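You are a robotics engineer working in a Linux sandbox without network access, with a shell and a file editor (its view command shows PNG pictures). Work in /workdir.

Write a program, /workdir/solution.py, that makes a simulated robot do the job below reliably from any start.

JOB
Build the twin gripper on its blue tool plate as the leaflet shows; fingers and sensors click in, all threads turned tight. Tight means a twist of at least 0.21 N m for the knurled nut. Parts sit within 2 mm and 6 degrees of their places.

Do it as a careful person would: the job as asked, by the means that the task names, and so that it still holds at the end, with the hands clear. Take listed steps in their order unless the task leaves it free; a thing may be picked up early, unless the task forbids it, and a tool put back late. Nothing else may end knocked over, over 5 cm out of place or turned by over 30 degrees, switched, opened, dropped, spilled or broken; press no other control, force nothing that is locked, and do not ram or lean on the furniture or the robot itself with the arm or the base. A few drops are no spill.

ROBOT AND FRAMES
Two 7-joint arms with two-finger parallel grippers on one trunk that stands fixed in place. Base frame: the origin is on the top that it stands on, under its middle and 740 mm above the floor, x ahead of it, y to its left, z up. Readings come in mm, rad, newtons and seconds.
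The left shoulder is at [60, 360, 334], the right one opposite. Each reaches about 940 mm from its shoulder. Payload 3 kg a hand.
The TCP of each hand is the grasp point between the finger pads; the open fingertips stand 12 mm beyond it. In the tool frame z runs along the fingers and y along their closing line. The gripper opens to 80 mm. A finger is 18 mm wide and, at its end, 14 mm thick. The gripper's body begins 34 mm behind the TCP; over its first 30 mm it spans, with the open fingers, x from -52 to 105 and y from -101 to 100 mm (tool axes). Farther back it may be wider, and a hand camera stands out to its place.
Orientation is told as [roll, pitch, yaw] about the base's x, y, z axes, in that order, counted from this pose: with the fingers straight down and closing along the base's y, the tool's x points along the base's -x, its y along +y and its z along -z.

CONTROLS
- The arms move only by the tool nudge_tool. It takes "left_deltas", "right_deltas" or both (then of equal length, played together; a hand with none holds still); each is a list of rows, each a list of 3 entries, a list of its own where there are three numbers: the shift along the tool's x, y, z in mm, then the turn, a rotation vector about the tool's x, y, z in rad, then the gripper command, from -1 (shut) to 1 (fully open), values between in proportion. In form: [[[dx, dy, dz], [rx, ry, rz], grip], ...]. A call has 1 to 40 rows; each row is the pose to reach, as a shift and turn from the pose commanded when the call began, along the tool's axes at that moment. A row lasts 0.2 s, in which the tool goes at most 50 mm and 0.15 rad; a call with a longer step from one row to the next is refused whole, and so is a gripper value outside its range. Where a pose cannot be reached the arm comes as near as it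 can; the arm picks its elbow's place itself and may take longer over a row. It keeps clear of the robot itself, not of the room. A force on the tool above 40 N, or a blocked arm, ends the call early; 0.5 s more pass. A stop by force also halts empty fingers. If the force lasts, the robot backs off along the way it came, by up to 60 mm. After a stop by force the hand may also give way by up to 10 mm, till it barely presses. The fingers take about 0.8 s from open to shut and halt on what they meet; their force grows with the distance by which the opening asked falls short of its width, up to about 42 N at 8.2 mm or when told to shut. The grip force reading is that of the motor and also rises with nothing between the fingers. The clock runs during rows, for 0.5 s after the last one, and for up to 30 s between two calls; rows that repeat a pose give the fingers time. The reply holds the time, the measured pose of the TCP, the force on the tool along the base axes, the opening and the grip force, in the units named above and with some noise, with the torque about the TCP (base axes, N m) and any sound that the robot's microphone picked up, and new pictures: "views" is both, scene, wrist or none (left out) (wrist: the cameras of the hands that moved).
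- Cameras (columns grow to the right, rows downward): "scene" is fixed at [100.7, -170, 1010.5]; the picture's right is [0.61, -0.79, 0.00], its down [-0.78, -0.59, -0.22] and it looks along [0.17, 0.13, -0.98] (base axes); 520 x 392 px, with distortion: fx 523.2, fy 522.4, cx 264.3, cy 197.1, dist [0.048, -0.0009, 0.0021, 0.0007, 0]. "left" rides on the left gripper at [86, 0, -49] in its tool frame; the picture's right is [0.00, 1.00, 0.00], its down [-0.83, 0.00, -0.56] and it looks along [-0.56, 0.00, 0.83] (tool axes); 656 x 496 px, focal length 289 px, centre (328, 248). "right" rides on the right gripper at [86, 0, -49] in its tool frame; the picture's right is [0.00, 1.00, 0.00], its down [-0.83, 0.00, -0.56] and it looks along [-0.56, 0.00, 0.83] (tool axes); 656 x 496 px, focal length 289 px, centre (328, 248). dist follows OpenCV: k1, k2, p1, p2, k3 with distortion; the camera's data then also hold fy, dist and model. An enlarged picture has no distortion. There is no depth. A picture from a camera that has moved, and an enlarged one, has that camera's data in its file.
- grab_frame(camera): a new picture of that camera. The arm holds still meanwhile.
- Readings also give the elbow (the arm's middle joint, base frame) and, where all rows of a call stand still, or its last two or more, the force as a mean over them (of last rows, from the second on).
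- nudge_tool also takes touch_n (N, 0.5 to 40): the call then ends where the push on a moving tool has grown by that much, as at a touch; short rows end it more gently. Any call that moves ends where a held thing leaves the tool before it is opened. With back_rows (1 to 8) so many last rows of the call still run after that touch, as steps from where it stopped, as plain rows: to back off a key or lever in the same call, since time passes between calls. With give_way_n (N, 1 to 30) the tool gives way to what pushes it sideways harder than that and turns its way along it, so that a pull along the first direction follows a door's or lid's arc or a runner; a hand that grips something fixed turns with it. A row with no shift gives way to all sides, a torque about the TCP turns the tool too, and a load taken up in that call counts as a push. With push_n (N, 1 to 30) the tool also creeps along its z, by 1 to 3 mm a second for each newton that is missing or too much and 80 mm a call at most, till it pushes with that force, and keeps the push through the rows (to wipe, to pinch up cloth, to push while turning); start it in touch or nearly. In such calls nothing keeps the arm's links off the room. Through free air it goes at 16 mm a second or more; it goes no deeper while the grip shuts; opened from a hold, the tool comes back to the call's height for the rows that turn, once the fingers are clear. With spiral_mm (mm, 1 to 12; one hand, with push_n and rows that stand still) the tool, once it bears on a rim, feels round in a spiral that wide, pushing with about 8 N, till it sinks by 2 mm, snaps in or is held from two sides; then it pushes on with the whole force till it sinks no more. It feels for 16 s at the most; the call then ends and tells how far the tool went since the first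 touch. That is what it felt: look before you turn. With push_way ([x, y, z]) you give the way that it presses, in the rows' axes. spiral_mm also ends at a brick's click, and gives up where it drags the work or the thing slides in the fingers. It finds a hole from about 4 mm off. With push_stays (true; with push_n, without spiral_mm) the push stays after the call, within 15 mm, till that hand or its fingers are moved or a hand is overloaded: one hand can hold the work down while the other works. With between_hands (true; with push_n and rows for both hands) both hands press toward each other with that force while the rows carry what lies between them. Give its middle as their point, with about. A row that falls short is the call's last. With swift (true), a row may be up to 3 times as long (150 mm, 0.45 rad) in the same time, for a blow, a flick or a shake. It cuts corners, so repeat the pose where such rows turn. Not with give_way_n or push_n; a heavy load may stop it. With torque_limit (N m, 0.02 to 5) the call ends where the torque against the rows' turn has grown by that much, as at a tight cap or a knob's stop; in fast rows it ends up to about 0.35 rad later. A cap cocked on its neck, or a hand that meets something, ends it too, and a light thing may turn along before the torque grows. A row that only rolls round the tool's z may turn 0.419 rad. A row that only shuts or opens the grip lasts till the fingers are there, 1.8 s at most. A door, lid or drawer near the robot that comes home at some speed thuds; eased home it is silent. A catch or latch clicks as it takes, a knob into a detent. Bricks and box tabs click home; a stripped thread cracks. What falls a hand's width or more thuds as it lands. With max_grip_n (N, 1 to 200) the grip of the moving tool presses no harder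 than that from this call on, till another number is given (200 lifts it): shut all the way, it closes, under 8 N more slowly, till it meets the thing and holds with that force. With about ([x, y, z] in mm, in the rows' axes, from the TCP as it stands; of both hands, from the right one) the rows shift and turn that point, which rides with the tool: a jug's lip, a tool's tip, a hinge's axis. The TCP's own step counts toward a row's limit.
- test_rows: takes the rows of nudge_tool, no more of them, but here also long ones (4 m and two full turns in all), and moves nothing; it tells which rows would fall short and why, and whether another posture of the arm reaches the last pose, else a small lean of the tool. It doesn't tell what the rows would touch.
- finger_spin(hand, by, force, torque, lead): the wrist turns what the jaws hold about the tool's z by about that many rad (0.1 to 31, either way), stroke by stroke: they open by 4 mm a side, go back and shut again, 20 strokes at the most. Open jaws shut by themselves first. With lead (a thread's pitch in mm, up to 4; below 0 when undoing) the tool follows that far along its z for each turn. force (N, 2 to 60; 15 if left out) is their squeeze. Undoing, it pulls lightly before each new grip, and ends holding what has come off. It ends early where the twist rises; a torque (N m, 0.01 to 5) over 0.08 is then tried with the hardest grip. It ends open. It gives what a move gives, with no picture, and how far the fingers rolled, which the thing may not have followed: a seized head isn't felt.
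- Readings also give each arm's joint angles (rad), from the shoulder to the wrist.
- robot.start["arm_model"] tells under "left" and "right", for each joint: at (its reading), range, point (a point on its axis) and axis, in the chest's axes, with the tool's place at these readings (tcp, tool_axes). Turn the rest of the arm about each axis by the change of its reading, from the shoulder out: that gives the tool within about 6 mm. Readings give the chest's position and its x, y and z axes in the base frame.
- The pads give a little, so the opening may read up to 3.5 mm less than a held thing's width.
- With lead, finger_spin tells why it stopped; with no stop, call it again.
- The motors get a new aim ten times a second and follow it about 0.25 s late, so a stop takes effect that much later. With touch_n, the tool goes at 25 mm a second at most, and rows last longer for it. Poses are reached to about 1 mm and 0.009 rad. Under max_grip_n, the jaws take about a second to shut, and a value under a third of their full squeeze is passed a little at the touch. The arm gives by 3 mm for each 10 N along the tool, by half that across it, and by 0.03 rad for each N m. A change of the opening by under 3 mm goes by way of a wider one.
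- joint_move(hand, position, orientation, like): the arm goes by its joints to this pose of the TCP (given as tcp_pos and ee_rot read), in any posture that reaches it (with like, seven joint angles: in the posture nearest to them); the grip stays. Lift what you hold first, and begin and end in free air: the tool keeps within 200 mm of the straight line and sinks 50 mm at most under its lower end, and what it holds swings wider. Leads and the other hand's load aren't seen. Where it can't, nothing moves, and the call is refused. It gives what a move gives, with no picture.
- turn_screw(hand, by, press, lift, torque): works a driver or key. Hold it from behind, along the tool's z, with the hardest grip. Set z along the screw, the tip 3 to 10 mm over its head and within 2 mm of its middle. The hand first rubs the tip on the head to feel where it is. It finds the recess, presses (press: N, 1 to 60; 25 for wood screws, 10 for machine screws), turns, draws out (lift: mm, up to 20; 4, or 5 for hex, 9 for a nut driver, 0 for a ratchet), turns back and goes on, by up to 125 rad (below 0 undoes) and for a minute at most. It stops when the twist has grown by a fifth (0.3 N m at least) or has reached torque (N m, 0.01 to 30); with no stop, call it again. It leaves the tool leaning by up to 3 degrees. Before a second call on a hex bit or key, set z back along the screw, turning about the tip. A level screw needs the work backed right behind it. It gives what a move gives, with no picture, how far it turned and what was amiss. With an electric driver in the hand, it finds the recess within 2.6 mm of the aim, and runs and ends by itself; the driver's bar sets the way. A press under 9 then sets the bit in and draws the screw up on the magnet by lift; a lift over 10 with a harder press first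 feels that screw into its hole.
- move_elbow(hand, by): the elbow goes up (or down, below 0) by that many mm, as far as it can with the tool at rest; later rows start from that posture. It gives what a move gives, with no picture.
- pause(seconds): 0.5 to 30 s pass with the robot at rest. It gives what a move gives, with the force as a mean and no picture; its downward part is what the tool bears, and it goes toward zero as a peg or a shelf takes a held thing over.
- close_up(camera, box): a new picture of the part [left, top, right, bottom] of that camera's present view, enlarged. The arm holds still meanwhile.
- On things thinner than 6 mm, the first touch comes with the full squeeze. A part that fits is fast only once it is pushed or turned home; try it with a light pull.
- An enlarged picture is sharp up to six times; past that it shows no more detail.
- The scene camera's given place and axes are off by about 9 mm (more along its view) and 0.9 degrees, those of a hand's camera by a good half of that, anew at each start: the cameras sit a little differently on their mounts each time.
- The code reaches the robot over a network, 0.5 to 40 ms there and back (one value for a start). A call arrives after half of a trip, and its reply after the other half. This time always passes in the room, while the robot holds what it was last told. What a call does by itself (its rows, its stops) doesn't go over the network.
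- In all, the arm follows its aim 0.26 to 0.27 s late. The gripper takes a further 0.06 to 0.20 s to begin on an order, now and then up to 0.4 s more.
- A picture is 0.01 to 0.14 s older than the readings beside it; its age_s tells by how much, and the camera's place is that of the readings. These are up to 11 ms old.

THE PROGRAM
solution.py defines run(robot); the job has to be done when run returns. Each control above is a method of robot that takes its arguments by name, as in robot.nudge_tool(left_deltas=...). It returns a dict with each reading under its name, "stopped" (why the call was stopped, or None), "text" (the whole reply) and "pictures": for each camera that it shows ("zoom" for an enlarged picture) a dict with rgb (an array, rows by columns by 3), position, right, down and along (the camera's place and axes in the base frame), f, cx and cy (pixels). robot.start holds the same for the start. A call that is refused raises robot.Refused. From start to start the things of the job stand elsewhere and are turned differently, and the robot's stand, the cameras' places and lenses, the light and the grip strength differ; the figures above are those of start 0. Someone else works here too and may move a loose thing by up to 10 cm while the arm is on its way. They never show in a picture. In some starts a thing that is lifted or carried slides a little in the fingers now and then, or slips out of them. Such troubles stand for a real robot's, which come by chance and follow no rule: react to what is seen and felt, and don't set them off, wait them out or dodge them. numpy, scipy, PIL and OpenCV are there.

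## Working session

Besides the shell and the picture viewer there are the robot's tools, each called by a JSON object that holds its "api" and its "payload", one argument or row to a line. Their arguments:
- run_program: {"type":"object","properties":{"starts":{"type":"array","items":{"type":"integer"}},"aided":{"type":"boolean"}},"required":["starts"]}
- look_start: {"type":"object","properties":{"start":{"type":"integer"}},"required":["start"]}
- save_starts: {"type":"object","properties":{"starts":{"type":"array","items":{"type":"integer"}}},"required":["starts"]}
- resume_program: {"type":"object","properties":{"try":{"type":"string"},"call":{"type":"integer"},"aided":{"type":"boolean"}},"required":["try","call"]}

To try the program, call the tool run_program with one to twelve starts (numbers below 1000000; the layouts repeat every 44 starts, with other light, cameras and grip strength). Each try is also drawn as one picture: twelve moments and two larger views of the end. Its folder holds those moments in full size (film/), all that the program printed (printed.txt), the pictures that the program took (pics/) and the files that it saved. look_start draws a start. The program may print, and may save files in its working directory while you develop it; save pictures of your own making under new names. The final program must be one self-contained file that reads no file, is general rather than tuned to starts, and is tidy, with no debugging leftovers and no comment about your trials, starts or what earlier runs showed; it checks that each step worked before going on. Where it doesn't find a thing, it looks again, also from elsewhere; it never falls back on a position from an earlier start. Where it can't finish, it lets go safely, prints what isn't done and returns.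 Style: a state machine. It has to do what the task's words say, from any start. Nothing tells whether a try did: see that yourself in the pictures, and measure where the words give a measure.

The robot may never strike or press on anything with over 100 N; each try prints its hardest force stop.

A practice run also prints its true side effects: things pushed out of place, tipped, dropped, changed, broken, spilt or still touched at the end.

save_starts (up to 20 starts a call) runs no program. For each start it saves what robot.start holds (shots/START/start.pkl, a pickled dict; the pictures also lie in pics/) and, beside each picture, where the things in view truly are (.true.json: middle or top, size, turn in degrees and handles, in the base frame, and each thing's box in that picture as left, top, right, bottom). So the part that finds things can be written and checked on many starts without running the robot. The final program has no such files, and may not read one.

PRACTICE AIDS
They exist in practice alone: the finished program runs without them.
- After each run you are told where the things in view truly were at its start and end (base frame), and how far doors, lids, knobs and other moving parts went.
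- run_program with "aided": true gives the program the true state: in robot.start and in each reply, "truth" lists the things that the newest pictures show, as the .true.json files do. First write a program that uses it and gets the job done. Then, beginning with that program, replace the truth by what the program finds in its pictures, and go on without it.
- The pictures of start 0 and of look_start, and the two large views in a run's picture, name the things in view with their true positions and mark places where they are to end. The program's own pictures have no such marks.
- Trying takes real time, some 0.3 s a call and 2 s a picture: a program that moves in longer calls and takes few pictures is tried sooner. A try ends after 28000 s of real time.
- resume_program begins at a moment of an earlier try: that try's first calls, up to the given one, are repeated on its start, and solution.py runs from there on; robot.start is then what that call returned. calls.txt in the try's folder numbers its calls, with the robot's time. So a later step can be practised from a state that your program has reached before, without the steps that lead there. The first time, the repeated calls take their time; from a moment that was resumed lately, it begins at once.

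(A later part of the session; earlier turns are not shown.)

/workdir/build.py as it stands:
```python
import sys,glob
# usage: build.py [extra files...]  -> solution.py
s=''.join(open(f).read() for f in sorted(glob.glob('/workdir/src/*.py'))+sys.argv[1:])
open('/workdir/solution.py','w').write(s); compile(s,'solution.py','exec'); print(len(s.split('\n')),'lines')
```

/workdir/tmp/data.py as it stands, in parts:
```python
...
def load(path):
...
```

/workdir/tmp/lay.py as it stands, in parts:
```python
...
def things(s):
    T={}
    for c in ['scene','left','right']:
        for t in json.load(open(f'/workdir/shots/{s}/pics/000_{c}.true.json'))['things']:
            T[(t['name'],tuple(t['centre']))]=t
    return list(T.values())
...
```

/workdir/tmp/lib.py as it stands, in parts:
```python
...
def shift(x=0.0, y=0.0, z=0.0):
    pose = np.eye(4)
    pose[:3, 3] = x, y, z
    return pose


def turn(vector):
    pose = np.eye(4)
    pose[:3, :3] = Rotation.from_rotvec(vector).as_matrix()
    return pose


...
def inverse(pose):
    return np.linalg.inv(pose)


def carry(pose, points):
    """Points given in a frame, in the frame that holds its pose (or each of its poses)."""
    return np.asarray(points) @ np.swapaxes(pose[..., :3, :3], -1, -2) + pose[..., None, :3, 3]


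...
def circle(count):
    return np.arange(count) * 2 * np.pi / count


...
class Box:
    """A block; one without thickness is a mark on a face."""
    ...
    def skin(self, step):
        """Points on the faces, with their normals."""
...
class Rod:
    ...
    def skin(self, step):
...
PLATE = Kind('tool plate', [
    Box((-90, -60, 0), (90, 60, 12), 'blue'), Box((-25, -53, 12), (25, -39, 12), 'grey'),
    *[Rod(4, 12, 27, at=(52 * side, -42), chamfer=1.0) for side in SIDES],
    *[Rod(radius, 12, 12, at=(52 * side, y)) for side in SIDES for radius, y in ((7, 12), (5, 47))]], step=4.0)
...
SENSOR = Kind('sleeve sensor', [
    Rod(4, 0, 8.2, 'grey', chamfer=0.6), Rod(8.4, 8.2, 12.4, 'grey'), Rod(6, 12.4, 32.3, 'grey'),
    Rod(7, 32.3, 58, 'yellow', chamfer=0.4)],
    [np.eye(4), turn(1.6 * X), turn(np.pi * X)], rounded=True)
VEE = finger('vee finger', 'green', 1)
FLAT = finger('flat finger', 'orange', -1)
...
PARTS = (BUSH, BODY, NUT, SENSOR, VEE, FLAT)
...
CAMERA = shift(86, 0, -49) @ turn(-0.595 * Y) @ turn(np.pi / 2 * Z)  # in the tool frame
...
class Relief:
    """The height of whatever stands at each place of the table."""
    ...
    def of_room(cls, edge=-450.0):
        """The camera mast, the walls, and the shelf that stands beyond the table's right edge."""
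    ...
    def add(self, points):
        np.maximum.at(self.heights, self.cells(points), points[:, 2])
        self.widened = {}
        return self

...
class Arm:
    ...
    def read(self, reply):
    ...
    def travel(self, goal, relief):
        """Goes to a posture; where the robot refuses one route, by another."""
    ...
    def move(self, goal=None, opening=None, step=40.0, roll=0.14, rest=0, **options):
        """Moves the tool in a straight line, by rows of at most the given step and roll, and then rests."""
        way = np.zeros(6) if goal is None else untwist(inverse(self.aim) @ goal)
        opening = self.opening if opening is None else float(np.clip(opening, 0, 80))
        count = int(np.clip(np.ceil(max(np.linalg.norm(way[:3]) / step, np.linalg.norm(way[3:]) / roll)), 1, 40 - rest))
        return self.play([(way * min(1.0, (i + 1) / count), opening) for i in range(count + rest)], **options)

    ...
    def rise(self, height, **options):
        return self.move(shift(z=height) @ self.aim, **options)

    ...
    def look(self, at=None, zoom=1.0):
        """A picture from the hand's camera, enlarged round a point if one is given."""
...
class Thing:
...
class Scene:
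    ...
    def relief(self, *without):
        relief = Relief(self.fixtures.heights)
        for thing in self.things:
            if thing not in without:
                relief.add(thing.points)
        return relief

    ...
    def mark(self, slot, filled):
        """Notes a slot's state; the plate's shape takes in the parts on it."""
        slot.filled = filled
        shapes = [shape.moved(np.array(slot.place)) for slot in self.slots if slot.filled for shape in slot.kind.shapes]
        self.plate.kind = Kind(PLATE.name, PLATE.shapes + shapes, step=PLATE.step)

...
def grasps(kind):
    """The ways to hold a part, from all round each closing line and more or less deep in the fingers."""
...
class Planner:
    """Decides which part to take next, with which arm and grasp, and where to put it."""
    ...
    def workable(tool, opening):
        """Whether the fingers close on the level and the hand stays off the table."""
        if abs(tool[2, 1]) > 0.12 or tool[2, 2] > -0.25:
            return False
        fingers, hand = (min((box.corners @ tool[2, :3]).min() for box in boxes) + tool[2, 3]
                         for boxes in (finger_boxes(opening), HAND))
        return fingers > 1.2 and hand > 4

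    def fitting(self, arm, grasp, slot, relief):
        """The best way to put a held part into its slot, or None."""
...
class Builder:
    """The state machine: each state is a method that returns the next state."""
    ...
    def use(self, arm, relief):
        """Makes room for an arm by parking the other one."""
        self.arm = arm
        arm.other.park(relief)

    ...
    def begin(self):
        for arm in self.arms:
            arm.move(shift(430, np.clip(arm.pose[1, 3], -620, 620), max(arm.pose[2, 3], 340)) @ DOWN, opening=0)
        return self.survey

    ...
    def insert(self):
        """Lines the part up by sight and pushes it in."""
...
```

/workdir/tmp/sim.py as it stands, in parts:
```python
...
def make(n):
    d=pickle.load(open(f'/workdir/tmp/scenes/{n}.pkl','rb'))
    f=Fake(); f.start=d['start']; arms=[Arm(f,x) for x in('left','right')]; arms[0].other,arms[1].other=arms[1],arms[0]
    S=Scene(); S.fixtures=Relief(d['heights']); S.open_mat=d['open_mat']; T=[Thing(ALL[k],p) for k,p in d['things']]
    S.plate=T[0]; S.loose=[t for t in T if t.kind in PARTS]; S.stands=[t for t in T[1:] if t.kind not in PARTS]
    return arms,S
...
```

```bash
cd /workdir && cat exp_nut.py | head -60; for r in 017 018 019; do echo $r; cut -c1-190 runs/${r}_start8/printed.txt | head -32; done; ls runs/019_start8
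```

```text
import pickle, time
np.set_printoptions(suppress=True, precision=2, linewidth=200)
START = pickle.loads(bytes.fromhex('__START__'))
class Wrap:
    def __init__(s, r): s.r = r; s.start = {**START, **{k: v for k, v in r.start.items() if k in START}}; s.Refused = r.Refused; s.last = r.start
    def __getattr__(s, n):
        def call(**k): s.last = getattr(s.r, n)(**k); return s.last
        return call
def setup(robot):
    robot = Wrap(robot)
    L, R = Arm(robot, 'left'), Arm(robot, 'right'); L.other, R.other = R, L
    return robot, L, R
def yaws(robot, arm):
    arm.look()
    T = robot.last.get('truth') or []
    p = [t for t in T if 'plate' in t['name']]
    n = [t for t in T if 'nut' in t['name'] and t['foot_top_z'][0] > 15]
    return f"plate {[(t['centre'][:2], t['yaw']) for t in p]} nut {[(t['yaw'], t['foot_top_z'][0]) for t in n]}"
def st(arm): return f'z{arm.pose[2,3]:.1f} F{arm.force.round(1)} Mz{arm.moment[2]:.2f} w{arm.width:.1f} sq{arm.squeeze:.0f} {(arm.stopped or "")[8:50]}'
017
plate [([336.0, -65.0], -93.0)] nut [(-24.0, 20.0)] z38.2 F[ 0.5  0.4 -0.3] Mz0.01 w34.8 sq0 
z40.3 F[ 0.6 -0.1  0. ] Mz-0.02 w27.5 sq20 
[-0.01 -0.01  0.07  0.21  0.18  0.17  0.04  0.05] z40.2 F[ 0.4  0.  -0.3] Mz0.05 w27.3 sq20 
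plate [([336.0, -65.0], -93.0)] nut [(-40.0, 20.0)]
z40.6 F[0.9 1.  0.1] Mz0.01 w27.0 sq20 in row 2 (right hand): the torque grew by  0.008776988444946893
plate [([336.0, -65.0], -93.0)] nut [(-40.0, 20.0)]
s rolled: 0.506
strokes: 1
plate [([336.0, -65.0], -93.0)] nut [(-40.0, 20.0)]
018
plate [([336.0, -65.0], -93.0)] nut [(-24.0, 20.0)]
5w14 -2w8 -1w7 5/4/1w7 3w7 11w7 10w7 14/8/5w7 21w7 22w7 21w7 18/15/3w6 22w9 19w13 14w13 16/14/6w13 17w14 13w14 12w14 10/7/-1w13 5w15 7w14
plate [([334.0, -66.0], -95.0)] nut [(-42.0, 20.0)]
0.02 z40.2 F[ 0.3 -0.5  0.8] Mz0.07 w27.5 sq20  plate [([334.0, -66.0], -95.0)] nut [(-43.0, 20.0)]
0.1 z40.0 F[-1.9 -1.2  0.7] Mz0.01 w27.3 sq20  plate [([334.0, -67.0], -95.0)] nut [(-43.0, 20.0)]
0.4 z40.0 F[-0.4 -0.5  0. ] Mz-0.11 w27.5 sq19  plate [([334.0, -67.0], -96.0)] nut [(-45.0, 20.0)]
['fingers rolled: 1.501', 'strokes: 2'] 86.0
plate [([336.0, -67.0], -97.0)] nut [(-46.0, 20.0)]
z39.7 F[-1.  -1.4  7.1] Mz0.06 w26.8 sq20 
z39.7 F[-1.6 -2.2 14. ] Mz-0.03 w26.8 sq20 
z37.7 F[-1.2  0.2  0.2] Mz-0.09 w26.8 sq20 in row 3 (right hand): the force on the to
z37.7 F[-1.5 -1.3  6.7] Mz0.11 w26.8 sq20 
z37.7 F[-2.8 -2.3 13.1] Mz0.02 w26.8 sq20 
019
lim0.15 14.2 z40.4 F[ 0.4 -0.5  0. ] Mz-0.13 w26.9 sq20 in row 11 (right  plate [([336.0, -65.0], -93.0)] nut [(-30.0, 20.0)]
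lim0.2 18.7 z40.2 F[ 1.3 -0.6 -1.1] Mz-0.05 w26.9 sq19 in row 15 (right  plate [([336.0, -65.0], -93.0)] nut [(-34.0, 20.0)]
lim0.25 21.7 z40.0 F[ 0.2 -1.1  0.2] Mz-0.07 w26.7 sq20 in row 16 (right  plate [([336.0, -65.0], -93.0)] nut [(-36.0, 20.0)]
lim0.3 26.9 z39.7 F[0.9 0.6 0.7] Mz-0.01 w26.7 sq20 in row 20 (right han plate [([335.0, -65.0], -94.0)] nut [(-40.0, 20.0)]
push lim0.25 25.8 z36.8 F[-0.7 -0.2  0.1] Mz-0.07 w26.9 sq20 in row 20 (right  plate [([335.0, -65.0], -94.0)] nut [(-41.0, 20.0)]
push lim0.3 45.7 z36.0 F[-1.5 -5.5 15.3] Mz0.12 w27.7 sq20  plate [([334.0, -64.0], -94.0)] nut [(-44.0, 20.0)]
top w14 lim0.3 5.8 z48.6 F[ 0.  -0.1  0.5] Mz0.02 w14.5 sq0 in row 5 (right han plate [([334.0, -64.0], -94.0)] nut [(-44.0, 20.0)]
top w14 lim0.38 16.0 z48.5 F[-0.8 -0.4 -0.5] Mz-0.03 w14.6 sq0 in row 14 (right h plate [([334.0, -64.0], -94.0)] nut [(-45.0, 20.0)]
top w19 lim0.38 44.9 z48.5 F[-0.3 -0.6  2.7] Mz0.02 w19.4 sq0 in row 32 (right ha plate [([334.0, -63.0], -95.0)] nut [(-46.0, 20.0)]
calls.txt
film
film.png
pics
printed.txt
solution.py
```

```bash
cd /workdir && for s in 0 12 6 8; do echo "--- $s"; grep -A9 "== set_down" runs/016_start$s/log.txt | cut -c1-170; grep "PLAN" runs/016_start$s/log.txt | grep -v "> the" | cut -c1-170; done
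```

```text
--- 0
== set_down call 185 t=412 real=875
      hold [ 0.7  0.1  1.6 -0.  -0.7 -0. ] s=0.68 true-est [-0.7 -5.9 -1.8] h [17.]
   mv#186  part-place [-0.1  0.6  8.3] F [ 0.1 -0.2  0.2] Mz0.02 w25.9 sq42 
   mv#187 touch2.5 part-place [ 0.5 -0.   2.7] F [-1.1 -0.2  0.1] Mz-0.01 w25.9 sq42 row 11 (left): the force on the tool changed by as much as w
   mv#188  part-place [ 0.5 -0.   2.6] F [ 0.1 -0.4  0. ] Mz0.01 w40.9 sq0 
   mv#189  tool [-29.1  -1.3 -73.6   0.    0.7   0.1] F [ 0.7  0.9 -0.2] Mz0.02 w40.9 sq0 
== choose call 191 t=419 real=889
   PLAN left knurled nut at [432. 146.   8.] lean 0 w28 open 41 m1.00 q[ 0.52  0.16  0.    2.63 -0.    0.36 -0.79] -> the knurled nut on the left m0.36 stroke 60
== approach call 191 t=419 real=890
== grip call 194 t=423 real=895
   PLAN left knurled nut at [117. -68.  13.] lean 23 w28 open 41 m0.24 q[ 0.56  0.33  0.76  2.44  0.08  0.74 -2.4 ] -> [432. 150.] m1.00 stroke 0
--- 12
== set_down call 220 t=466 real=936
      hold [-0.7 -0.   0.3 -0.  -0.1  0. ] s=0.74 true-est [-0.5 -0.1 -1. ] h [53.]
   mv#221  part-place [ 0.7 -0.6  7.5] F [ 0.3 -0.6  0.3] Mz-0.01 w7.5 sq23 
   mv#222 touch2.5 part-place [0.5 0.3 0.8] F [0.5 0.2 0.2] Mz-0.01 w7.5 sq23 row 13 (left): the force on the tool changed by as much as w
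   mv#223  part-place [0.5 0.3 0.7] F [0.6 1.  0. ] Mz0.04 w21.3 sq0 
   mv#224  tool [-27.7  -1.1 -70.4  -0.1  -0.   -0. ] F [-0.8  0.2  0.3] Mz0.03 w21.3 sq0 
   LOST flat finger [ 480. -274.   26.]
== choose call 226 t=474 real=952
== find call 226 t=474 real=952
== choose call 234 t=485 real=971
--
== set_down call 249 t=523 real=1028
      hold [-0.3  0.5 -0.5 -0.1 -0.5  0. ] s=0.84 true-est [ 0.9 -0.7 -0.5] h [53.]
   mv#250  part-place [-1.6 -1.1  8.5] F [-0.5 -0.7 -0.5] Mz-0.03 w7.5 sq23 
   mv#251 touch2.5 part-place [-1.1 -0.4  0.6] F [ 0.1 -0.4  0.2] Mz0.00 w7.5 sq23 row 13 (right): the force on the tool changed by as much as 
   mv#252  part-place [-1.  -0.5  0.6] F [-0.2 -0.9 -0.6] Mz-0.02 w21.5 sq0 
   mv#253  tool [-18.4   1.3 -72.8  -0.2   0.8  -0. ] F [ 0.8  0.8 -0.2] Mz0.00 w21.5 sq0 
   LOST flat finger [402. 270.  26.]
== choose call 255 t=531 real=1042
== find call 255 t=531 real=1042
== choose call 261 t=542 real=1059
   PLAN left flat finger at [ 136. -232.   26.] lean 23 w8 open 21 m0.50 q[ 1.17  0.44  0.22  2.09  0.52  0.62 -1.83] -> [ 480. -274.] m1.00 stroke 0
   PLAN right flat finger at [ 404. -408.   26.] lean 15 w8 open 21 m0.42 q[-0.28 -0.11  0.1   2.84  0.55  0.53 -2.26] -> [402. 270.] m1.00 stroke 0
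   PLAN right flat finger at [ 404. -408.   26.] lean 15 w8 open 21 m0.42 q[-0.28 -0.11  0.1   2.84  0.55  0.53 -2.26] -> [402. 270.] m1.00 stroke 0
--- 6
--- 8
== set_down call 684 t=1188 real=2817
      hold [-0.  -0.1 -0.   0.  -0.3  0. ] s=0.90 true-est [-0.2  0.2 -0.2] h [58.]
   mv#685  part-place [ 0.7 -0.   7.9] F [-0.5 -0.4 -0.9] Mz0.00 w13.4 sq20 
   mv#686 touch2.5 part-place [ 0.6  0.3 -0.1] F [0.  0.4 0.6] Mz-0.04 w13.4 sq20 row 14 (left): the force on the tool changed by as much as w
   mv#687  part-place [ 0.6  0.4 -0.1] F [ 0.6 -0.1 -0.1] Mz0.01 w27.0 sq0 
   mv#688  tool [ 53.9   0.2 -52.5  -0.1  -0.   -0.2] F [ 0.3 -0.2 -0.8] Mz0.01 w27.0 sq0 
== choose call 690 t=1196 real=2831
   PLAN right sleeve sensor at [187. 204.  29.] lean 0 w14 open 27 m0.76 q[ 1.35  0.4  -0.    2.12  0.    0.63 -0.75] -> the sleeve sensor on the left m0.55 stroke 0
== approach call 690 t=1196 real=2832
== grip call 696 t=1210 real=2844
   PLAN left sleeve sensor at [ 229. -392.   29.] lean 45 w14 open 27 m0.48 q[0.99 0.96 0.31 1.29 0.68 0.93 1.27] -> [186. 204.] m1.00 stroke 0
```

```bash
cd /workdir && cat tmp/lay.py | head -30; python - <<'E'
import json,glob
d=json.load(open(glob.glob('/workdir/shots/0/pics/*scene.true.json')[0]))
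print(d if not isinstance(d,list) else d[:2])
import sys; sys.path.insert(0,'/workdir/tmp')
from lay import things
for s in range(44):
    T=things(s); T=T.values() if isinstance(T,dict) else T
    print(s,[(t['name'][:4],[round(x) for x in t['centre'][:2]],t.get('tilt')) for t in T if 'finger' in t['name'] and 'stand' not in t['name']])
E
```

```text
import json,glob
def things(s):
    T={}
    for c in ['scene','left','right']:
        for t in json.load(open(f'/workdir/shots/{s}/pics/000_{c}.true.json'))['things']:
            T[(t['name'],tuple(t['centre']))]=t
    return list(T.values())
if __name__=='__main__':
  import collections
  R=collections.defaultdict(list)
  for s in range(46):
    T=things(s)
    cnt=collections.Counter(t['name'] for t in T)
    p=[t for t in T if t['name']=='tool plate']
    l=[t for t in T if t['name']=='leaflet']
    odd=[(t['name'],t['centre'],t['size'],t['yaw'],t['tilt']) for t in T if t['tilt']!=0 or (t['foot_top_z'][0]!=0 and 'sleeve'!=t['name'][-6:])]
    print(s,[(q['centre'][:2],q['yaw']) for q in p],[(q['centre'][:2],q['yaw']) for q in l],sum(v for k,v in cnt.items() if k in('centring bush','gripper body','knurled nut','vee finger','flat finger','sleeve sensor')),odd)
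    for t in T: R[t['name']].append(t['centre'])
  import numpy as np
  for k,v in R.items(): print(k,len(v),np.min(v,0),np.max(v,0))
{'time_s': 0.0, 'things': [{'name': 'tool plate', 'centre': [330.0, -79.0, 14.0], 'size': [180.0, 120.0, 27.0], 'yaw': -84.0, 'tilt': 0, 'foot_top_z': [0.0, 27.0], 'box': [240, 148, 349, 245]}, {'name': 'centring bush', 'centre': [449.0, -141.0, 10.0], 'size': [12.0, 12.0, 19.0], 'yaw': -103.0, 'tilt': 0, 'foot_top_z': [0.0, 19.0], 'box': [351, 164, 359, 172]}, {'name': 'gripper body', 'centre': [140.0, 127.0, 29.0], 'size': [46.0, 82.0, 58.0], 'yaw': 112.0, 'tilt': 0, 'foot_top_z': [0.0, 58.0], 'box': [128, 187, 166, 231]}, {'name': 'centring bush', 'centre': [481.0, 68.0, 10.0], 'size': [12.0, 12.0, 19.0], 'yaw': -164.0, 'tilt': 0, 'foot_top_z': [0.0, 19.0], 'box': [278, 92, 285, 101]}, {'name': 'gripper body', 'centre': [379.0, 146.0, 29.0], 'size': [46.0, 82.0, 58.0], 'yaw': 93.0, 'tilt': 0, 'foot_top_z': [0.0, 58.0], 'box': [198, 92, 238, 134]}, {'name': 'knurled nut', 'centre': [113.0, -68.0, 8.0], 'size': [28.0, 28.0, 16.0], 'yaw': -145.0, 'tilt': 0, 'foot_top_z': [0.0, 16.0], 'box': [214, 272, 229, 287]}, {'name': 'vee finger', 'centre': [297.0, -308.0, 27.0], 'size': [16.0, 16.0, 53.0], 'yaw': -135.0, 'tilt': 0, 'foot_top_z': [0.0, 53.0], 'box': [376, 275, 392, 285]}, {'name': 'flat finger', 'centre': [475.0, -211.0, 27.0], 'size': [16.0, 16.0, 53.0], 'yaw': 79.0, 'tilt': 0, 'foot_top_z': [0.0, 53.0], 'box': [386, 170, 403, 183]}, {'name': 'sleeve sensor', 'centre': [199.0, -53.0, 29.0], 'size': [17.0, 17.0, 58.0], 'yaw': 160.0, 'tilt': 0, 'foot_top_z': [0.0, 58.0], 'box': [238, 232, 247, 243]}, {'name': 'knurled nut', 'centre': [259.0, 119.0, 8.0], 'size': [28.0, 28.0, 16.0], 'yaw': -48.0, 'tilt': 0, 'foot_top_z': [0.0, 16.0], 'box':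 [186, 156, 201, 170]}, {'name': 'vee finger', 'centre': [287.0, -414.0, 27.0], 'size': [16.0, 16.0, 53.0], 'yaw': -153.0, 'tilt': 0, 'foot_top_z': [0.0, 53.0], 'box': [421, 316, 437, 326]}, {'name': 'flat finger', 'centre': [124.0, -11.0, 27.0], 'size': [16.0, 16.0, 53.0], 'yaw': 6.0, 'tilt': 0, 'foot_top_z': [0.0, 53.0], 'box': [193, 250, 207, 262]}, {'name': 'sleeve sensor', 'centre': [196.0, -305.0, 29.0], 'size': [17.0, 17.0, 58.0], 'yaw': 109.0, 'tilt': 0, 'foot_top_z': [0.0, 58.0], 'box': [344, 319, 357, 328]}, {'name': 'leaflet', 'centre': [612.0, -107.0, 133.0], 'size': [420.0, 193.0, 265.0], 'yaw': -90.0, 'tilt': 0, 'foot_top_z': [0.0, 265.0], 'box': [278, -4, 532, 195]}, {'name': 'copper sleeve', 'centre': [337.0, 385.0, 39.0], 'size': [8.0, 8.0, 65.0], 'yaw': 90.0, 'tilt': 0, 'foot_top_z': [6.0, 71.0], 'box': [108, 43, 118, 58]}, {'name': 'aluminium sleeve', 'centre': [293.0, 385.0, 39.0], 'size': [8.0, 8.0, 65.0], 'yaw': 90.0, 'tilt': 0, 'foot_top_z': [6.0, 71.0], 'box': [93, 59, 104, 73]}]}
0 [('vee ', [297, -308], 0), ('flat', [475, -211], 0), ('vee ', [287, -414], 0), ('flat', [124, -11], 0)]
1 [('vee ', [213, -226], 0), ('flat', [295, -403], 0), ('vee ', [224, -300], 90), ('flat', [430, -304], 0)]
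2 [('vee ', [150, 21], 0), ('flat', [246, -414], 0), ('vee ', [243, -70], 0), ('flat', [350, -182], 0)]
3 [('vee ', [467, -431], 0), ('flat', [349, -384], 90), ('vee ', [470, -510], 0), ('flat', [457, -224], 0)]
4 [('vee ', [272, -356], 0), ('vee ', [270, -535], 0), ('flat', [417, -282], 0)]
5 [('vee ', [255, -299], 90), ('flat', [260, -57], 0), ('vee ', [137, -253], 0), ('flat', [387, -394], 0)]
6 [('vee ', [388, -332], 0), ('flat', [379, -477], 0), ('vee ', [371, -276], 0), ('flat', [102, -69], 0)]
7 [('vee ', [200, -253], 90), ('flat', [322, 73], 0), ('vee ', [372, -292], 0), ('flat', [313, -392], 0)]
8 [('vee ', [438, -341], 0), ('flat', [395, -218], 0), ('vee ', [447, -234], 0), ('flat', [430, -281], 0)]
9 [('vee ', [455, -114], 0), ('flat', [221, -151], 0), ('vee ', [295, -382], 90), ('flat', [515, -287], 0)]
10 [('vee ', [406, -308], 0), ('flat', [151, -165], 0), ('vee ', [347, -169], 0), ('flat', [421, 140], 0)]
11 [('vee ', [387, -205], 0), ('flat', [518, -341], 0), ('vee ', [209, -6], 0), ('flat', [447, -160], 0)]
12 [('vee ', [335, -158], 0), ('flat', [404, -407], 0), ('vee ', [392, -203], 0), ('flat', [137, -233], 0)]
13 [('vee ', [419, -442], 0), ('flat', [314, -522], 0), ('vee ', [315, -91], 0), ('flat', [241, -490], 0)]
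14 [('vee ', [373, -196], 90), ('flat', [115, -220], 0), ('vee ', [214, -52], 0), ('flat', [264, 95], 0)]
15 [('vee ', [429, 110], 0), ('flat', [368, -204], 0), ('vee ', [230, -127], 0), ('flat', [178, -274], 0)]
16 [('vee ', [234, 44], 0), ('flat', [500, -383], 0), ('vee ', [237, 90], 0), ('flat', [429, -200], 0)]
17 [('vee ', [342, -382], 0), ('flat', [393, -175], 0), ('vee ', [536, -296], 0), ('flat', [177, -380], 0)]
18 [('vee ', [181, -289], 0), ('flat', [476, -116], 0), ('vee ', [252, -171], 0), ('flat', [362, -196], 0)]
19 [('vee ', [100, -680], 0), ('flat', [173, -485], 0), ('vee ', [206, -529], 0), ('flat', [266, -318], 0)]
20 [('vee ', [335, -419], 0), ('flat', [180, -105], 0), ('flat', [380, -401], 0)]
21 [('vee ', [405, -394], 0), ('flat', [140, -98], 0), ('vee ', [187, -233], 90), ('flat', [273, -434], 0)]
22 [('vee ', [264, -40], 0), ('flat', [311, -110], 0), ('vee ', [371, -193], 0), ('flat', [312, -55], 0)]
23 [('vee ', [452, -249], 0), ('flat', [201, -420], 0), ('vee ', [426, -360], 0), ('flat', [471, -70], 0)]
24 [('vee ', [199, -169], 0), ('flat', [289, -381], 90), ('vee ', [154, -232], 0), ('flat', [198, -71], 0)]
25 [('vee ', [164, -226], 0), ('flat', [160, -444], 0), ('vee ', [230, -178], 0), ('flat', [349, -241], 0)]
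26 [('vee ', [323, -303], 0), ('flat', [117, -97], 0), ('vee ', [231, -144], 0), ('flat', [431, -403], 0)]
27 [('vee ', [413, -124], 0), ('flat', [337, -178], 0), ('vee ', [373, -107], 0), ('flat', [458, -119], 0)]
28 [('vee ', [185, -64], 0), ('flat', [420, -294], 0), ('vee ', [428, 47], 0), ('flat', [398, -242], 0)]
29 [('vee ', [377, -195], 0), ('flat', [392, -112], 0), ('vee ', [328, -141], 0), ('flat', [469, -327], 0)]
30 [('vee ', [82, -231], 0), ('flat', [124, -225], 0), ('vee ', [346, -214], 0), ('flat', [184, -361], 90)]
31 [('vee ', [396, 31], 0), ('flat', [233, -170], 0), ('vee ', [479, -125], 0), ('flat', [386, -292], 0)]
32 [('vee ', [298, 51], 0), ('flat', [393, -277], 0), ('vee ', [425, -116], 0), ('flat', [457, -248], 0)]
33 [('vee ', [279, 29], 0), ('flat', [174, -182], 0), ('vee ', [347, -404], 0), ('flat', [426, -228], 0)]
34 [('vee ', [441, -177], 0), ('flat', [312, -179], 0), ('vee ', [348, -132], 0), ('flat', [370, -177], 0)]
35 [('vee ', [225, -160], 0), ('flat', [480, -190], 0), ('vee ', [319, -187], 0), ('flat', [211, -106], 0)]
36 [('vee ', [420, -184], 0), ('flat', [163, -94], 0), ('vee ', [203, -148], 0), ('flat', [242, -305], 0)]
37 [('vee ', [461, -333], 0), ('vee ', [360, -292], 0), ('flat', [71, -114], 0)]
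38 [('vee ', [444, -103], 0), ('flat', [374, -329], 0), ('vee ', [77, -201], 90), ('flat', [124, -210], 0)]
39 [('vee ', [396, -134], 0), ('flat', [193, -315], 0), ('vee ', [349, -132], 0), ('flat', [455, 106], 0)]
40 [('vee ', [246, -105], 0), ('flat', [351, -366], 0), ('vee ', [205, -462], 0), ('flat', [227, -371], 0)]
41 [('vee ', [461, -418], 0), ('flat', [442, -122], 0), ('vee ', [432, -377], 0), ('flat', [258, -423], 0)]
42 [('vee ', [223, -291], 90), ('flat', [445, -189], 0), ('vee ', [172, -368], 0), ('flat', [255, -427], 0)]
43 [('vee ', [208, -510], 0), ('flat', [341, -345], 0), ('vee ', [207, -362], 0), ('flat', [274, -612], 0)]
```

```bash
cd /workdir && cat > exp_set.py <<'E'


import time
np.set_printoptions(suppress=True, precision=1, linewidth=200)
LOG = open('log.txt', 'w')
def note(*a): print(*a, file=LOG, flush=True)
class Wrap:
    def __init__(s, r): s.r = r; s.start = r.start; s.Refused = r.Refused; s.last = r.start
    def __getattr__(s, n):
        def call(**k): s.last = getattr(s.r, n)(**k); return s.last
        return call
NAMES = {k.name: k for k in PARTS + (PLATE,)}
def tpose(t): return shift(t['centre'][0], t['centre'][1], 0) @ turn(np.radians(t['yaw']) * Z) @ NAMES[t['name']].rests[0]
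def st(arm): return f'z{arm.pose[2,3]:.1f} F{arm.force.round(1)} w{arm.width:.1f} sq{arm.squeeze:.1f} {(arm.stopped or "")[8:40]}'
def run(robot):
    robot = Wrap(robot); b = Builder(robot); S = b.scene; t0 = time.time()
    T = robot.start['truth']
    for t in T:
        if t['name'] in NAMES and t['tilt'] == 0:
            th = Thing(NAMES[t['name']], tpose(t))
            if th.kind is PLATE: S.plate = th
            else: S.loose.append(th)
    S.fixtures = Relief.of_room()
    for t in T:
        if t['name'] not in NAMES or t['tilt']:
            s = np.array(t['size']) / 2
            S.fixtures.add(carry(shift(*t['centre']) @ turn(np.radians(t['yaw']) * Z), Box(-s, s).skin(1.9)[:, :3]))
    b.planner.arms = list(b.arms); b.begin()
    seed = int(abs(robot.start['right_tcp_pos'][1]) * 10)
    combos = [(w, l, v) for l in (0, 65) for w in (16, 8) for v in VARIANTS]
    out = []
    fingers = [t for t in S.loose if t.kind in (VEE, FLAT)]
    for n, th in enumerate(fingers):
        if time.time() - t0 > 420: break
        w, l, v = combos[(seed + 3 * n) % len(combos)]
        ch = [g for g in grasps(th.kind) if g.width == w and abs(np.degrees(g.lean) - l) < 5 and abs(g.pose[2, 2]) > 0.1]
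        picks = b.planner.picks(th, S.relief(th), ch)
        if not picks: continue
        p = picks[0]; arm = p.arm; res = ''
        try:
            b.use(arm, S.relief()); arm.move(opening=p.opening); arm.travel(p.hover, S.relief()); arm.look()
            pose = p.pose
            arm.move(shift(z=30) @ pose @ p.grasp.pose, step=20)
            for k in range(5):
                arm.move(pose @ p.grasp.pose, step=5)
                arm.move(opening=0, max_grip_n=200)
                held = inverse(arm.pose) @ pose
                arm.rise(8, step=4)
                e = np.radians((1.0, -1.0, 0, 2.0, -2.0)[k])
                goal = pose @ turn(e * Y) @ inverse(held)
                arm.move(shift(z=6) @ goal)
                arm.move(shift(z=-5) @ goal, step=0.7, touch_n=2.5); note(w, l, v, k, 'touch', st(arm))
                if v == 1:
                    arm.rise(-1.2, rest=2); note('  press', st(arm))
                if v == 2:
                    arm.move(opening=0, max_grip_n=3, rest=4); note('  soft', st(arm))
                    arm.rise(-1.5, step=0.5, rest=2); note('  press', st(arm))
                arm.move(opening=w + 13, rest=4); note('  open', st(arm))
                arm.look()
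                t = min((x for x in robot.last['truth'] if x['name'] == th.kind.name), key=lambda x: np.linalg.norm(x['centre'] - th.middle))
                note('  ', t['centre'], t['tilt'], t['yaw'])
                res += '+' if t['tilt'] < 2 else '-'
                if t['tilt'] >= 2: break
                pose = tpose(t)
            arm.rise(75, step=15)
        except Trouble as x:
            res += '!'; note(x); arm.move(opening=w + 13); arm.rise(80)
        out.append(f'w{w} l{l} v{v} {res}')
    print(' | '.join(out))
VARIANTS = (0, 1, 2)
E
python build.py exp_set.py
```

```text
1887 lines
```

{"api": "run_program", "payload": {
  "starts": [8,11,22,29,32,35],
  "aided": true
}}

```text
start 8: the program ran to its end; ended at 44 s after 31 calls; force stops 0; side effects: none; picture: runs/020_start8/film.png
truly, at the start (base frame, mm): tool plate middle [336.0, -67.0, 14.0], turned -92.0 degrees; centring bush middle [132.0, 36.0, 10.0], turned -13.0 degrees; gripper body middle [412.0, 203.0, 29.0], turned -105.0 degrees; centring bush middle [284.0, 209.0, 10.0], turned 57.0 degrees; gripper body middle [307.0, 112.0, 29.0], turned -143.0 degrees; knurled nut middle [305.0, 341.0, 8.0], turned 171.0 degrees; vee finger middle [438.0, -341.0, 27.0], turned -36.0 degrees; flat finger middle [395.0, -218.0, 27.0], turned 32.0 degrees; sleeve sensor middle [177.0, 14.0, 29.0], turned 175.0 degrees; knurled nut middle [440.0, -183.0, 8.0], turned -113.0 degrees; vee finger middle [447.0, -234.0, 27.0], turned 86.0 degrees; flat finger middle [430.0, -281.0, 27.0], turned 91.0 degrees; leaflet middle [599.0, -90.0, 133.0], turned -84.0 degrees
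truly, at the end (base frame, mm): tool plate middle [336.0, -67.0, 14.0], turned -92.0 degrees; centring bush middle [132.0, 36.0, 10.0], turned -13.0 degrees; gripper body middle [412.0, 203.0, 29.0], turned -105.0 degrees; centring bush middle [284.0, 209.0, 10.0], turned 57.0 degrees; gripper body middle [307.0, 112.0, 29.0], turned -143.0 degrees; knurled nut middle [305.0, 341.0, 8.0], turned 171.0 degrees; vee finger middle [462.0, -365.0, 8.0], turned -35.0 degrees; flat finger middle [371.0, -245.0, 10.0], turned 0.0 degrees; sleeve sensor middle [177.0, 14.0, 29.0], turned 175.0 degrees; knurled nut middle [440.0, -183.0, 8.0], turned -113.0 degrees; vee finger middle [447.0, -234.0, 27.0], turned 86.0 degrees; flat finger middle [414.0, -300.0, 8.0], turned -176.0 degrees; sleeve sensor middle [229.0, -392.0, 29.0], turned -87.0 degrees; leaflet middle [599.0, -90.0, 133.0], turned -84.0 degrees; guide bridge middle [440.0, 630.0, 19.0], turned -90.0 degrees
w8 l65 v1 - | w8 l0 v1 -

start 11: the program ran to its end; ended at 66 s after 47 calls; force stops 0; side effects: none; picture: runs/020_start11/film.png
truly, at the start (base frame, mm): tool plate middle [350.0, -43.0, 14.0], turned -91.0 degrees; centring bush middle [304.0, 271.0, 10.0], turned -17.0 degrees; gripper body middle [340.0, 177.0, 29.0], turned 13.0 degrees; centring bush middle [251.0, -180.0, 10.0], turned 102.0 degrees; gripper body middle [474.0, 260.0, 29.0], turned 124.0 degrees; knurled nut middle [164.0, 282.0, 8.0], turned 172.0 degrees; vee finger middle [387.0, -205.0, 27.0], turned 131.0 degrees; flat finger middle [518.0, -341.0, 27.0], turned -24.0 degrees; sleeve sensor middle [143.0, -102.0, 29.0], turned -134.0 degrees; knurled nut middle [252.0, 178.0, 8.0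], turned 139.0 degrees; vee finger middle [209.0, -6.0, 27.0], turned 117.0 degrees; flat finger middle [447.0, -160.0, 27.0], turned -87.0 degrees; sleeve sensor middle [159.0, -181.0, 29.0], turned 128.0 degrees; leaflet middle [603.0, -74.0, 133.0], turned -88.0 degrees; copper sleeve middle [337.0, 385.0, 39.0], turned 90.0 degrees; aluminium sleeve middle [293.0, 385.0, 39.0], turned 90.0 degrees
truly, at the end (base frame, mm): tool plate middle [350.0, -43.0, 14.0], turned -91.0 degrees; centring bush middle [304.0, 271.0, 10.0], turned -17.0 degrees; gripper body middle [340.0, 177.0, 29.0], turned 13.0 degrees; centring bush middle [251.0, -180.0, 10.0], turned 102.0 degrees; knurled nut middle [164.0, 282.0, 8.0], turned 172.0 degrees; vee finger middle [366.0, -181.0, 8.0], turned -49.0 degrees; sleeve sensor middle [143.0, -102.0, 29.0], turned -134.0 degrees; knurled nut middle [252.0, 178.0, 8.0], turned 139.0 degrees; vee finger middle [192.0, 26.0, 8.0], turned 117.0 degrees; flat finger middle [447.0, -160.0, 27.0], turned -87.0 degrees; sleeve sensor middle [159.0, -181.0, 29.0], turned 128.0 degrees; leaflet middle [603.0, -74.0, 133.0], turned -88.0 degrees; aluminium sleeve middle [293.0, 385.0, 39.0], turned 90.0 degrees; guide bridge middle [440.0, 630.0, 19.0], turned -90.0 degrees; copper sleeve middle [337.0, 385.0, 39.0], turned 90.0 degrees; copper sleeve middle [293.0, 425.0, 39.0], turned 90.0 degrees
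w8 l0 v0 +- | w8 l65 v0 +-

start 22: the program ran to its end; ended at 65 s after 50 calls; force stops 0; side effects: none; picture: runs/020_start22/film.png
truly, at the start (base frame, mm): tool plate middle [313.0, 81.0, 14.0], turned 85.0 degrees; centring bush middle [387.0, 236.0, 10.0], turned -53.0 degrees; gripper body middle [486.0, 187.0, 29.0], turned 82.0 degrees; centring bush middle [340.0, 231.0, 10.0], turned -175.0 degrees; knurled nut middle [416.0, -132.0, 8.0], turned -46.0 degrees; vee finger middle [264.0, -40.0, 27.0], turned -48.0 degrees; flat finger middle [311.0, -110.0, 27.0], turned 29.0 degrees; sleeve sensor middle [411.0, -328.0, 29.0], turned -21.0 degrees; knurled nut middle [422.0, -46.0, 8.0], turned -79.0 degrees; vee finger middle [371.0, -193.0, 27.0], turned -82.0 degrees; flat finger middle [312.0, -55.0, 27.0], turned -36.0 degrees; leaflet middle [608.0, -91.0, 133.0], turned -91.0 degrees; copper sleeve middle [337.0, 385.0, 39.0], turned 90.0 degrees; aluminium sleeve middle [337.0, 425.0, 39.0], turned 90.0 degrees; aluminium sleeve middle [293.0, 385.0, 39.0], turned 90.0 degrees; copper sleeve middle [293.0, 425.0, 39.0], turned 90.0 degrees
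truly, at the end (base frame, mm): tool plate middle [313.0, 81.0, 14.0], turned 85.0 degrees; centring bush middle [387.0, 236.0, 10.0], turned -53.0 degrees; gripper body middle [486.0, 187.0, 29.0], turned 82.0 degrees; centring bush middle [340.0, 231.0, 10.0], turned -175.0 degrees; knurled nut middle [416.0, -132.0, 8.0], turned -46.0 degrees; vee finger middle [284.0, -64.0, 8.0], turned 132.0 degrees; flat finger middle [311.0, -110.0, 27.0], turned 29.0 degrees; sleeve sensor middle [411.0, -328.0, 29.0], turned -21.0 degrees; knurled nut middle [422.0, -46.0, 8.0], turned -79.0 degrees; vee finger middle [376.0, -225.0, 8.0], turned -82.0 degrees; flat finger middle [312.0, -55.0, 27.0], turned -36.0 degrees; leaflet middle [608.0, -91.0, 133.0], turned -91.0 degrees; guide bridge middle [440.0, 630.0, 19.0], turned -90.0 degrees
w16 l0 v1 +- | w8 l0 v1 ! | w16 l65 v1 +-

start 29: the program ran to its end; ended at 111 s after 77 calls; force stops 1, the hardest at 40 N; side effects: none; picture: runs/020_start29/film.png
truly, at the start (base frame, mm): tool plate middle [253.0, -4.0, 14.0], turned -175.0 degrees; centring bush middle [435.0, 111.0, 10.0], turned -100.0 degrees; gripper body middle [155.0, 170.0, 29.0], turned -60.0 degrees; centring bush middle [204.0, -161.0, 10.0], turned -174.0 degrees; gripper body middle [451.0, -90.0, 29.0], turned -7.0 degrees; knurled nut middle [296.0, 134.0, 8.0], turned -38.0 degrees; vee finger middle [377.0, -195.0, 27.0], turned 155.0 degrees; flat finger middle [392.0, -112.0, 27.0], turned 38.0 degrees; sleeve sensor middle [457.0, -205.0, 29.0], turned -124.0 degrees; knurled nut middle [452.0, 27.0, 8.0], turned 138.0 degrees; vee finger middle [328.0, -141.0, 27.0], turned -91.0 degrees; flat finger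 middle [469.0, -327.0, 27.0], turned -69.0 degrees; sleeve sensor middle [271.0, -147.0, 29.0], turned -102.0 degrees; leaflet middle [624.0, -60.0, 133.0], turned -90.0 degrees
truly, at the end (base frame, mm): tool plate middle [253.0, -4.0, 14.0], turned -175.0 degrees; centring bush middle [435.0, 111.0, 10.0], turned -100.0 degrees; gripper body middle [155.0, 170.0, 29.0], turned -60.0 degrees; centring bush middle [204.0, -161.0, 10.0], turned -174.0 degrees; gripper body middle [451.0, -90.0, 29.0], turned -7.0 degrees; knurled nut middle [296.0, 134.0, 8.0], turned -38.0 degrees; vee finger middle [346.0, -182.0, 8.0], turned -52.0 degrees; flat finger middle [367.0, -134.0, 8.0], turned -142.0 degrees; sleeve sensor middle [457.0, -205.0, 29.0], turned -124.0 degrees; knurled nut middle [452.0, 27.0, 8.0], turned 138.0 degrees; vee finger middle [330.0, -173.0, 16.0], turned -66.0 degrees; flat finger middle [457.0, -298.0, 8.0], turned 111.0 degrees; sleeve sensor middle [271.0, -147.0, 29.0], turned -102.0 degrees; leaflet middle [624.0, -60.0, 133.0], turned -90.0 degrees; guide bridge middle [440.0, 630.0, 19.0], turned -90.0 degrees
w8 l65 v1 +- | w16 l0 v1 - | w8 l0 v1 +- | w16 l65 v1 -

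start 32: the program ran to its end; ended at 54 s after 41 calls; force stops 0; side effects: none; picture: runs/020_start32/film.png
truly, at the start (base frame, mm): tool plate middle [254.0, -137.0, 14.0], turned 167.0 degrees; centring bush middle [370.0, 201.0, 10.0], turned -69.0 degrees; gripper body middle [107.0, 165.0, 29.0], turned -147.0 degrees; centring bush middle [263.0, 75.0, 10.0], turned 76.0 degrees; gripper body middle [397.0, 107.0, 29.0], turned -80.0 degrees; knurled nut middle [334.0, 265.0, 8.0], turned 45.0 degrees; vee finger middle [298.0, 51.0, 27.0], turned -108.0 degrees; flat finger middle [393.0, -277.0, 27.0], turned -119.0 degrees; sleeve sensor middle [421.0, -161.0, 29.0], turned 54.0 degrees; knurled nut middle [247.0, 16.0, 8.0], turned -28.0 degrees; vee finger middle [425.0, -116.0, 27.0], turned 77.0 degrees; flat finger middle [457.0, -248.0, 27.0], turned -3.0 degrees; sleeve sensor middle [218.0, -441.0, 29.0], turned -64.0 degrees; leaflet middle [589.0, -52.0, 133.0], turned -91.0 degrees
truly, at the end (base frame, mm): tool plate middle [254.0, -137.0, 14.0], turned 167.0 degrees; gripper body middle [107.0, 165.0, 29.0], turned -147.0 degrees; vee finger middle [288.0, 21.0, 8.0], turned 72.0 degrees; flat finger middle [408.0, -252.0, 8.0], turned -119.0 degrees; sleeve sensor middle [421.0, -161.0, 29.0], turned 54.0 degrees; knurled nut middle [319.0, -43.0, 8.0], turned -7.0 degrees; vee finger middle [425.0, -116.0, 27.0], turned 77.0 degrees; flat finger middle [457.0, -248.0, 27.0], turned -3.0 degrees; sleeve sensor middle [218.0, -441.0, 29.0], turned -64.0 degrees; leaflet middle [589.0, -52.0, 133.0], turned -91.0 degrees
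w16 l0 v1 +- | w8 l0 v1 - | w8 l65 v1 !

start 35: the program ran to its end; ended at 118 s after 85 calls; force stops 0; side effects: none; picture: runs/020_start35/film.png
truly, at the start (base frame, mm): tool plate middle [385.0, -86.0, 14.0], turned -173.0 degrees; gripper body middle [282.0, 87.0, 29.0], turned 142.0 degrees; centring bush middle [318.0, 283.0, 10.0], turned -104.0 degrees; gripper body middle [448.0, 246.0, 29.0], turned -116.0 degrees; knurled nut middle [205.0, 98.0, 8.0], turned 16.0 degrees; vee finger middle [225.0, -160.0, 27.0], turned 5.0 degrees; flat finger middle [480.0, -190.0, 27.0], turned 66.0 degrees; sleeve sensor middle [132.0, -169.0, 29.0], turned -134.0 degrees; knurled nut middle [455.0, 74.0, 8.0], turned 61.0 degrees; vee finger middle [319.0, -187.0, 27.0], turned 52.0 degrees; flat finger middle [211.0, -106.0, 27.0], turned 146.0 degrees; sleeve sensor middle [226.0, -332.0, 29.0], turned -46.0 degrees; leaflet middle [622.0, -150.0, 133.0], turned -90.0 degrees; copper sleeve middle [337.0, 385.0, 39.0], turned 90.0 degrees
truly, at the end (base frame, mm): tool plate middle [385.0, -86.0, 14.0], turned -173.0 degrees; centring bush middle [220.0, -57.0, 10.0], turned -117.0 degrees; centring bush middle [318.0, 283.0, 10.0], turned -104.0 degrees; gripper body middle [448.0, 246.0, 29.0], turned -116.0 degrees; knurled nut middle [205.0, 98.0, 8.0], turned 16.0 degrees; vee finger middle [256.0, -157.0, 8.0], turned 6.0 degrees; flat finger middle [480.0, -190.0, 27.0], turned 66.0 degrees; sleeve sensor middle [132.0, -169.0, 29.0], turned -134.0 degrees; knurled nut middle [455.0, 74.0, 8.0], turned 61.0 degrees; vee finger middle [357.0, -189.0, 8.0], turned 123.0 degrees; flat finger middle [237.0, -125.0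, 8.0], turned 146.0 degrees; sleeve sensor middle [226.0, -332.0, 29.0], turned -46.0 degrees; leaflet middle [622.0, -150.0, 133.0], turned -90.0 degrees; guide bridge middle [440.0, 630.0, 19.0], turned -90.0 degrees
w16 l0 v2 +++- | w16 l65 v2 +- | w8 l65 v2 -
```

```bash
cd /workdir
cd tmp && cat > lean.py <<'E'
from sim import *
for n in sys.argv[1:]:
    arms,S=make(n); P=Planner(S,arms); S.loose=[]
    for sl in S.slots:
        if sl.step<5: S.mark(sl,True)
    out=[]
    for sl in S.slots:
        if sl.step<5: continue
        R=S.relief(); best={}
        for g in grasps(sl.kind):
            if g.lean<0.85 or g.lean>1.4 or g.width>30 or round(g.lean/0.131)%1: continue
            # lying pick feasible?
            ok=any(P.workable(p@g.pose,g.width+8) for r in sl.kind.rests[1:5] if abs(r[2,2])<.5 for p in [r])
            if sl.kind is SENSOR: ok=any(P.workable(sl.kind.rests[1]@turn(a*Z)@g.pose,g.width+8) for a in circle(24))
            if not ok: continue
            for a in arms:
                pl=P.fitting(a,g,sl,R)
                if pl:
                    cam=(pl.pose@g.pose@CAMERA)[2,3]>(pl.pose@g.pose)[2,3]+30
                    k=(g.width,'B' if cam else 'C')
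                    if pl.merit*g.merit>best.get(k,(0,))[0]: best[k]=(pl.merit*g.merit,a.side[0],np.degrees(g.lean))
        out.append(sl.kind.name[:3]+' '+','.join(f'{k[0]}{k[1]}{v[1]}{v[2]:.0f}:{v[0]*100:.0f}' for k,v in sorted(best.items())))
        S.mark(sl,True)
    print(n,' | '.join(out),flush=True)
E
(timeout 550 python lean.py 0 12 13 16 19 2 > o1.txt &  timeout 550 python lean.py 21 3 30 38 4 40 > o2.txt; wait); cat o1.txt o2.txt
```

```text
0 sle  | sle  | vee 8Bl68:42,8Cl53:18,16Bl75:11 | vee 8Bl68:38,8Cl53:18,16Br75:55,16Cr68:13 | fla 16Bl75:8,16Cl75:3 | fla 
12 sle 14Br75:38 | sle 14Br75:31 | vee 8Bl68:35,8Cl53:15,16Br75:11 | vee 8Bl68:42,8Cl53:18,16Br75:55,16Cl68:18 | fla 16Cr68:9 | fla 
13 sle 14Br75:41 | sle  | vee 8Br75:18,8Cr53:11 | vee  | fla 16Bl75:22,16Cl68:9 | fla 
16 sle 14Br75:25 | sle  | vee 8Bl68:42,8Cl60:18,16Br75:10 | vee 8Bl68:42,8Cl60:18,16Br75:30,16Cr68:8 | fla  | fla 
19 sle 14Br75:24 | sle  | vee 8Br60:8,8Cr53:15,16Br75:11 | vee 8Cr53:14,16Br75:55,16Cl68:12 | fla  | fla 
2 sle 14Bl75:47 | sle  | vee 8Bl68:42,8Cl60:18 | vee  | fla 16Bl75:22,16Cr68:4 | fla 
21 sle 14Bl75:8 | sle  | vee 8Bl68:35,8Cl60:18,16Bl75:12 | vee 8Bl68:35,8Cl60:18,16Cr68:5 | fla 16Bl75:22,16Cl68:9 | fla 
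3 sle  | sle 14Br75:27 | vee 8Bl68:42,8Cl60:18,16Br75:11 | vee 8Bl68:42,8Cl60:18,16Cr60:5 | fla  | fla 
30 sle 14Br75:23 | sle  | vee 8Bl68:42,8Cl60:18 | vee 8Bl68:42,8Cl60:18 | fla 16Cl68:4 | fla 
38 sle 14Br75:37 | sle 14Br75:37 | vee 8Bl60:15,8Cl53:18,16Bl75:11 | vee 8Br68:42,8Cr60:18,16Cl68:18 | fla  | fla 
4 sle 14Br75:22 | sle 14Br75:41 | vee 8Br68:42,8Cr60:18 | vee 8Br68:42,8Cr60:18 | fla 16Cl68:9 | fla 
40 sle 14Bl75:25 | sle  | vee 8Bl68:42,8Cl60:18,16Br75:11 | vee 8Br68:27,8Cl60:18,16Br75:55,16Cr68:19 | fla  | fla 
```

```bash
cd /workdir && python - <<'E'
s=open('exp_set.py').read()
s=s.replace("for k in range(5):","for k in range(8):")
s=s.replace("e = np.radians((1.0, -1.0, 0, 2.0, -2.0)[k])","e = np.radians((1.5, 2.2, 0.8, 1.5, 1.5, 3.0, 0.1, -0.7)[k]) * (1 if th.kind is VEE else -1); ex = np.radians((0, 0, 0, 1, -1.5, 0, 0, 0)[k])")
s=s.replace("turn(e * Y)","turn(e * Y + ex * X)")
s=s.replace("                arm.move(opening=w + 13, rest=4); note('  open'","                if v == 3:\n                    arm.move(opening=w + 3.2, rest=6); note('  cage', st(arm))\n                arm.move(opening=w + 13, rest=4); note('  open'")
s=s.replace("VARIANTS = (0, 1, 2)","VARIANTS = (0, 3)").replace("> 420","> 600")
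open('exp_set.py','w').write(s)
E
python build.py exp_set.py
```

```text
1889 lines
```

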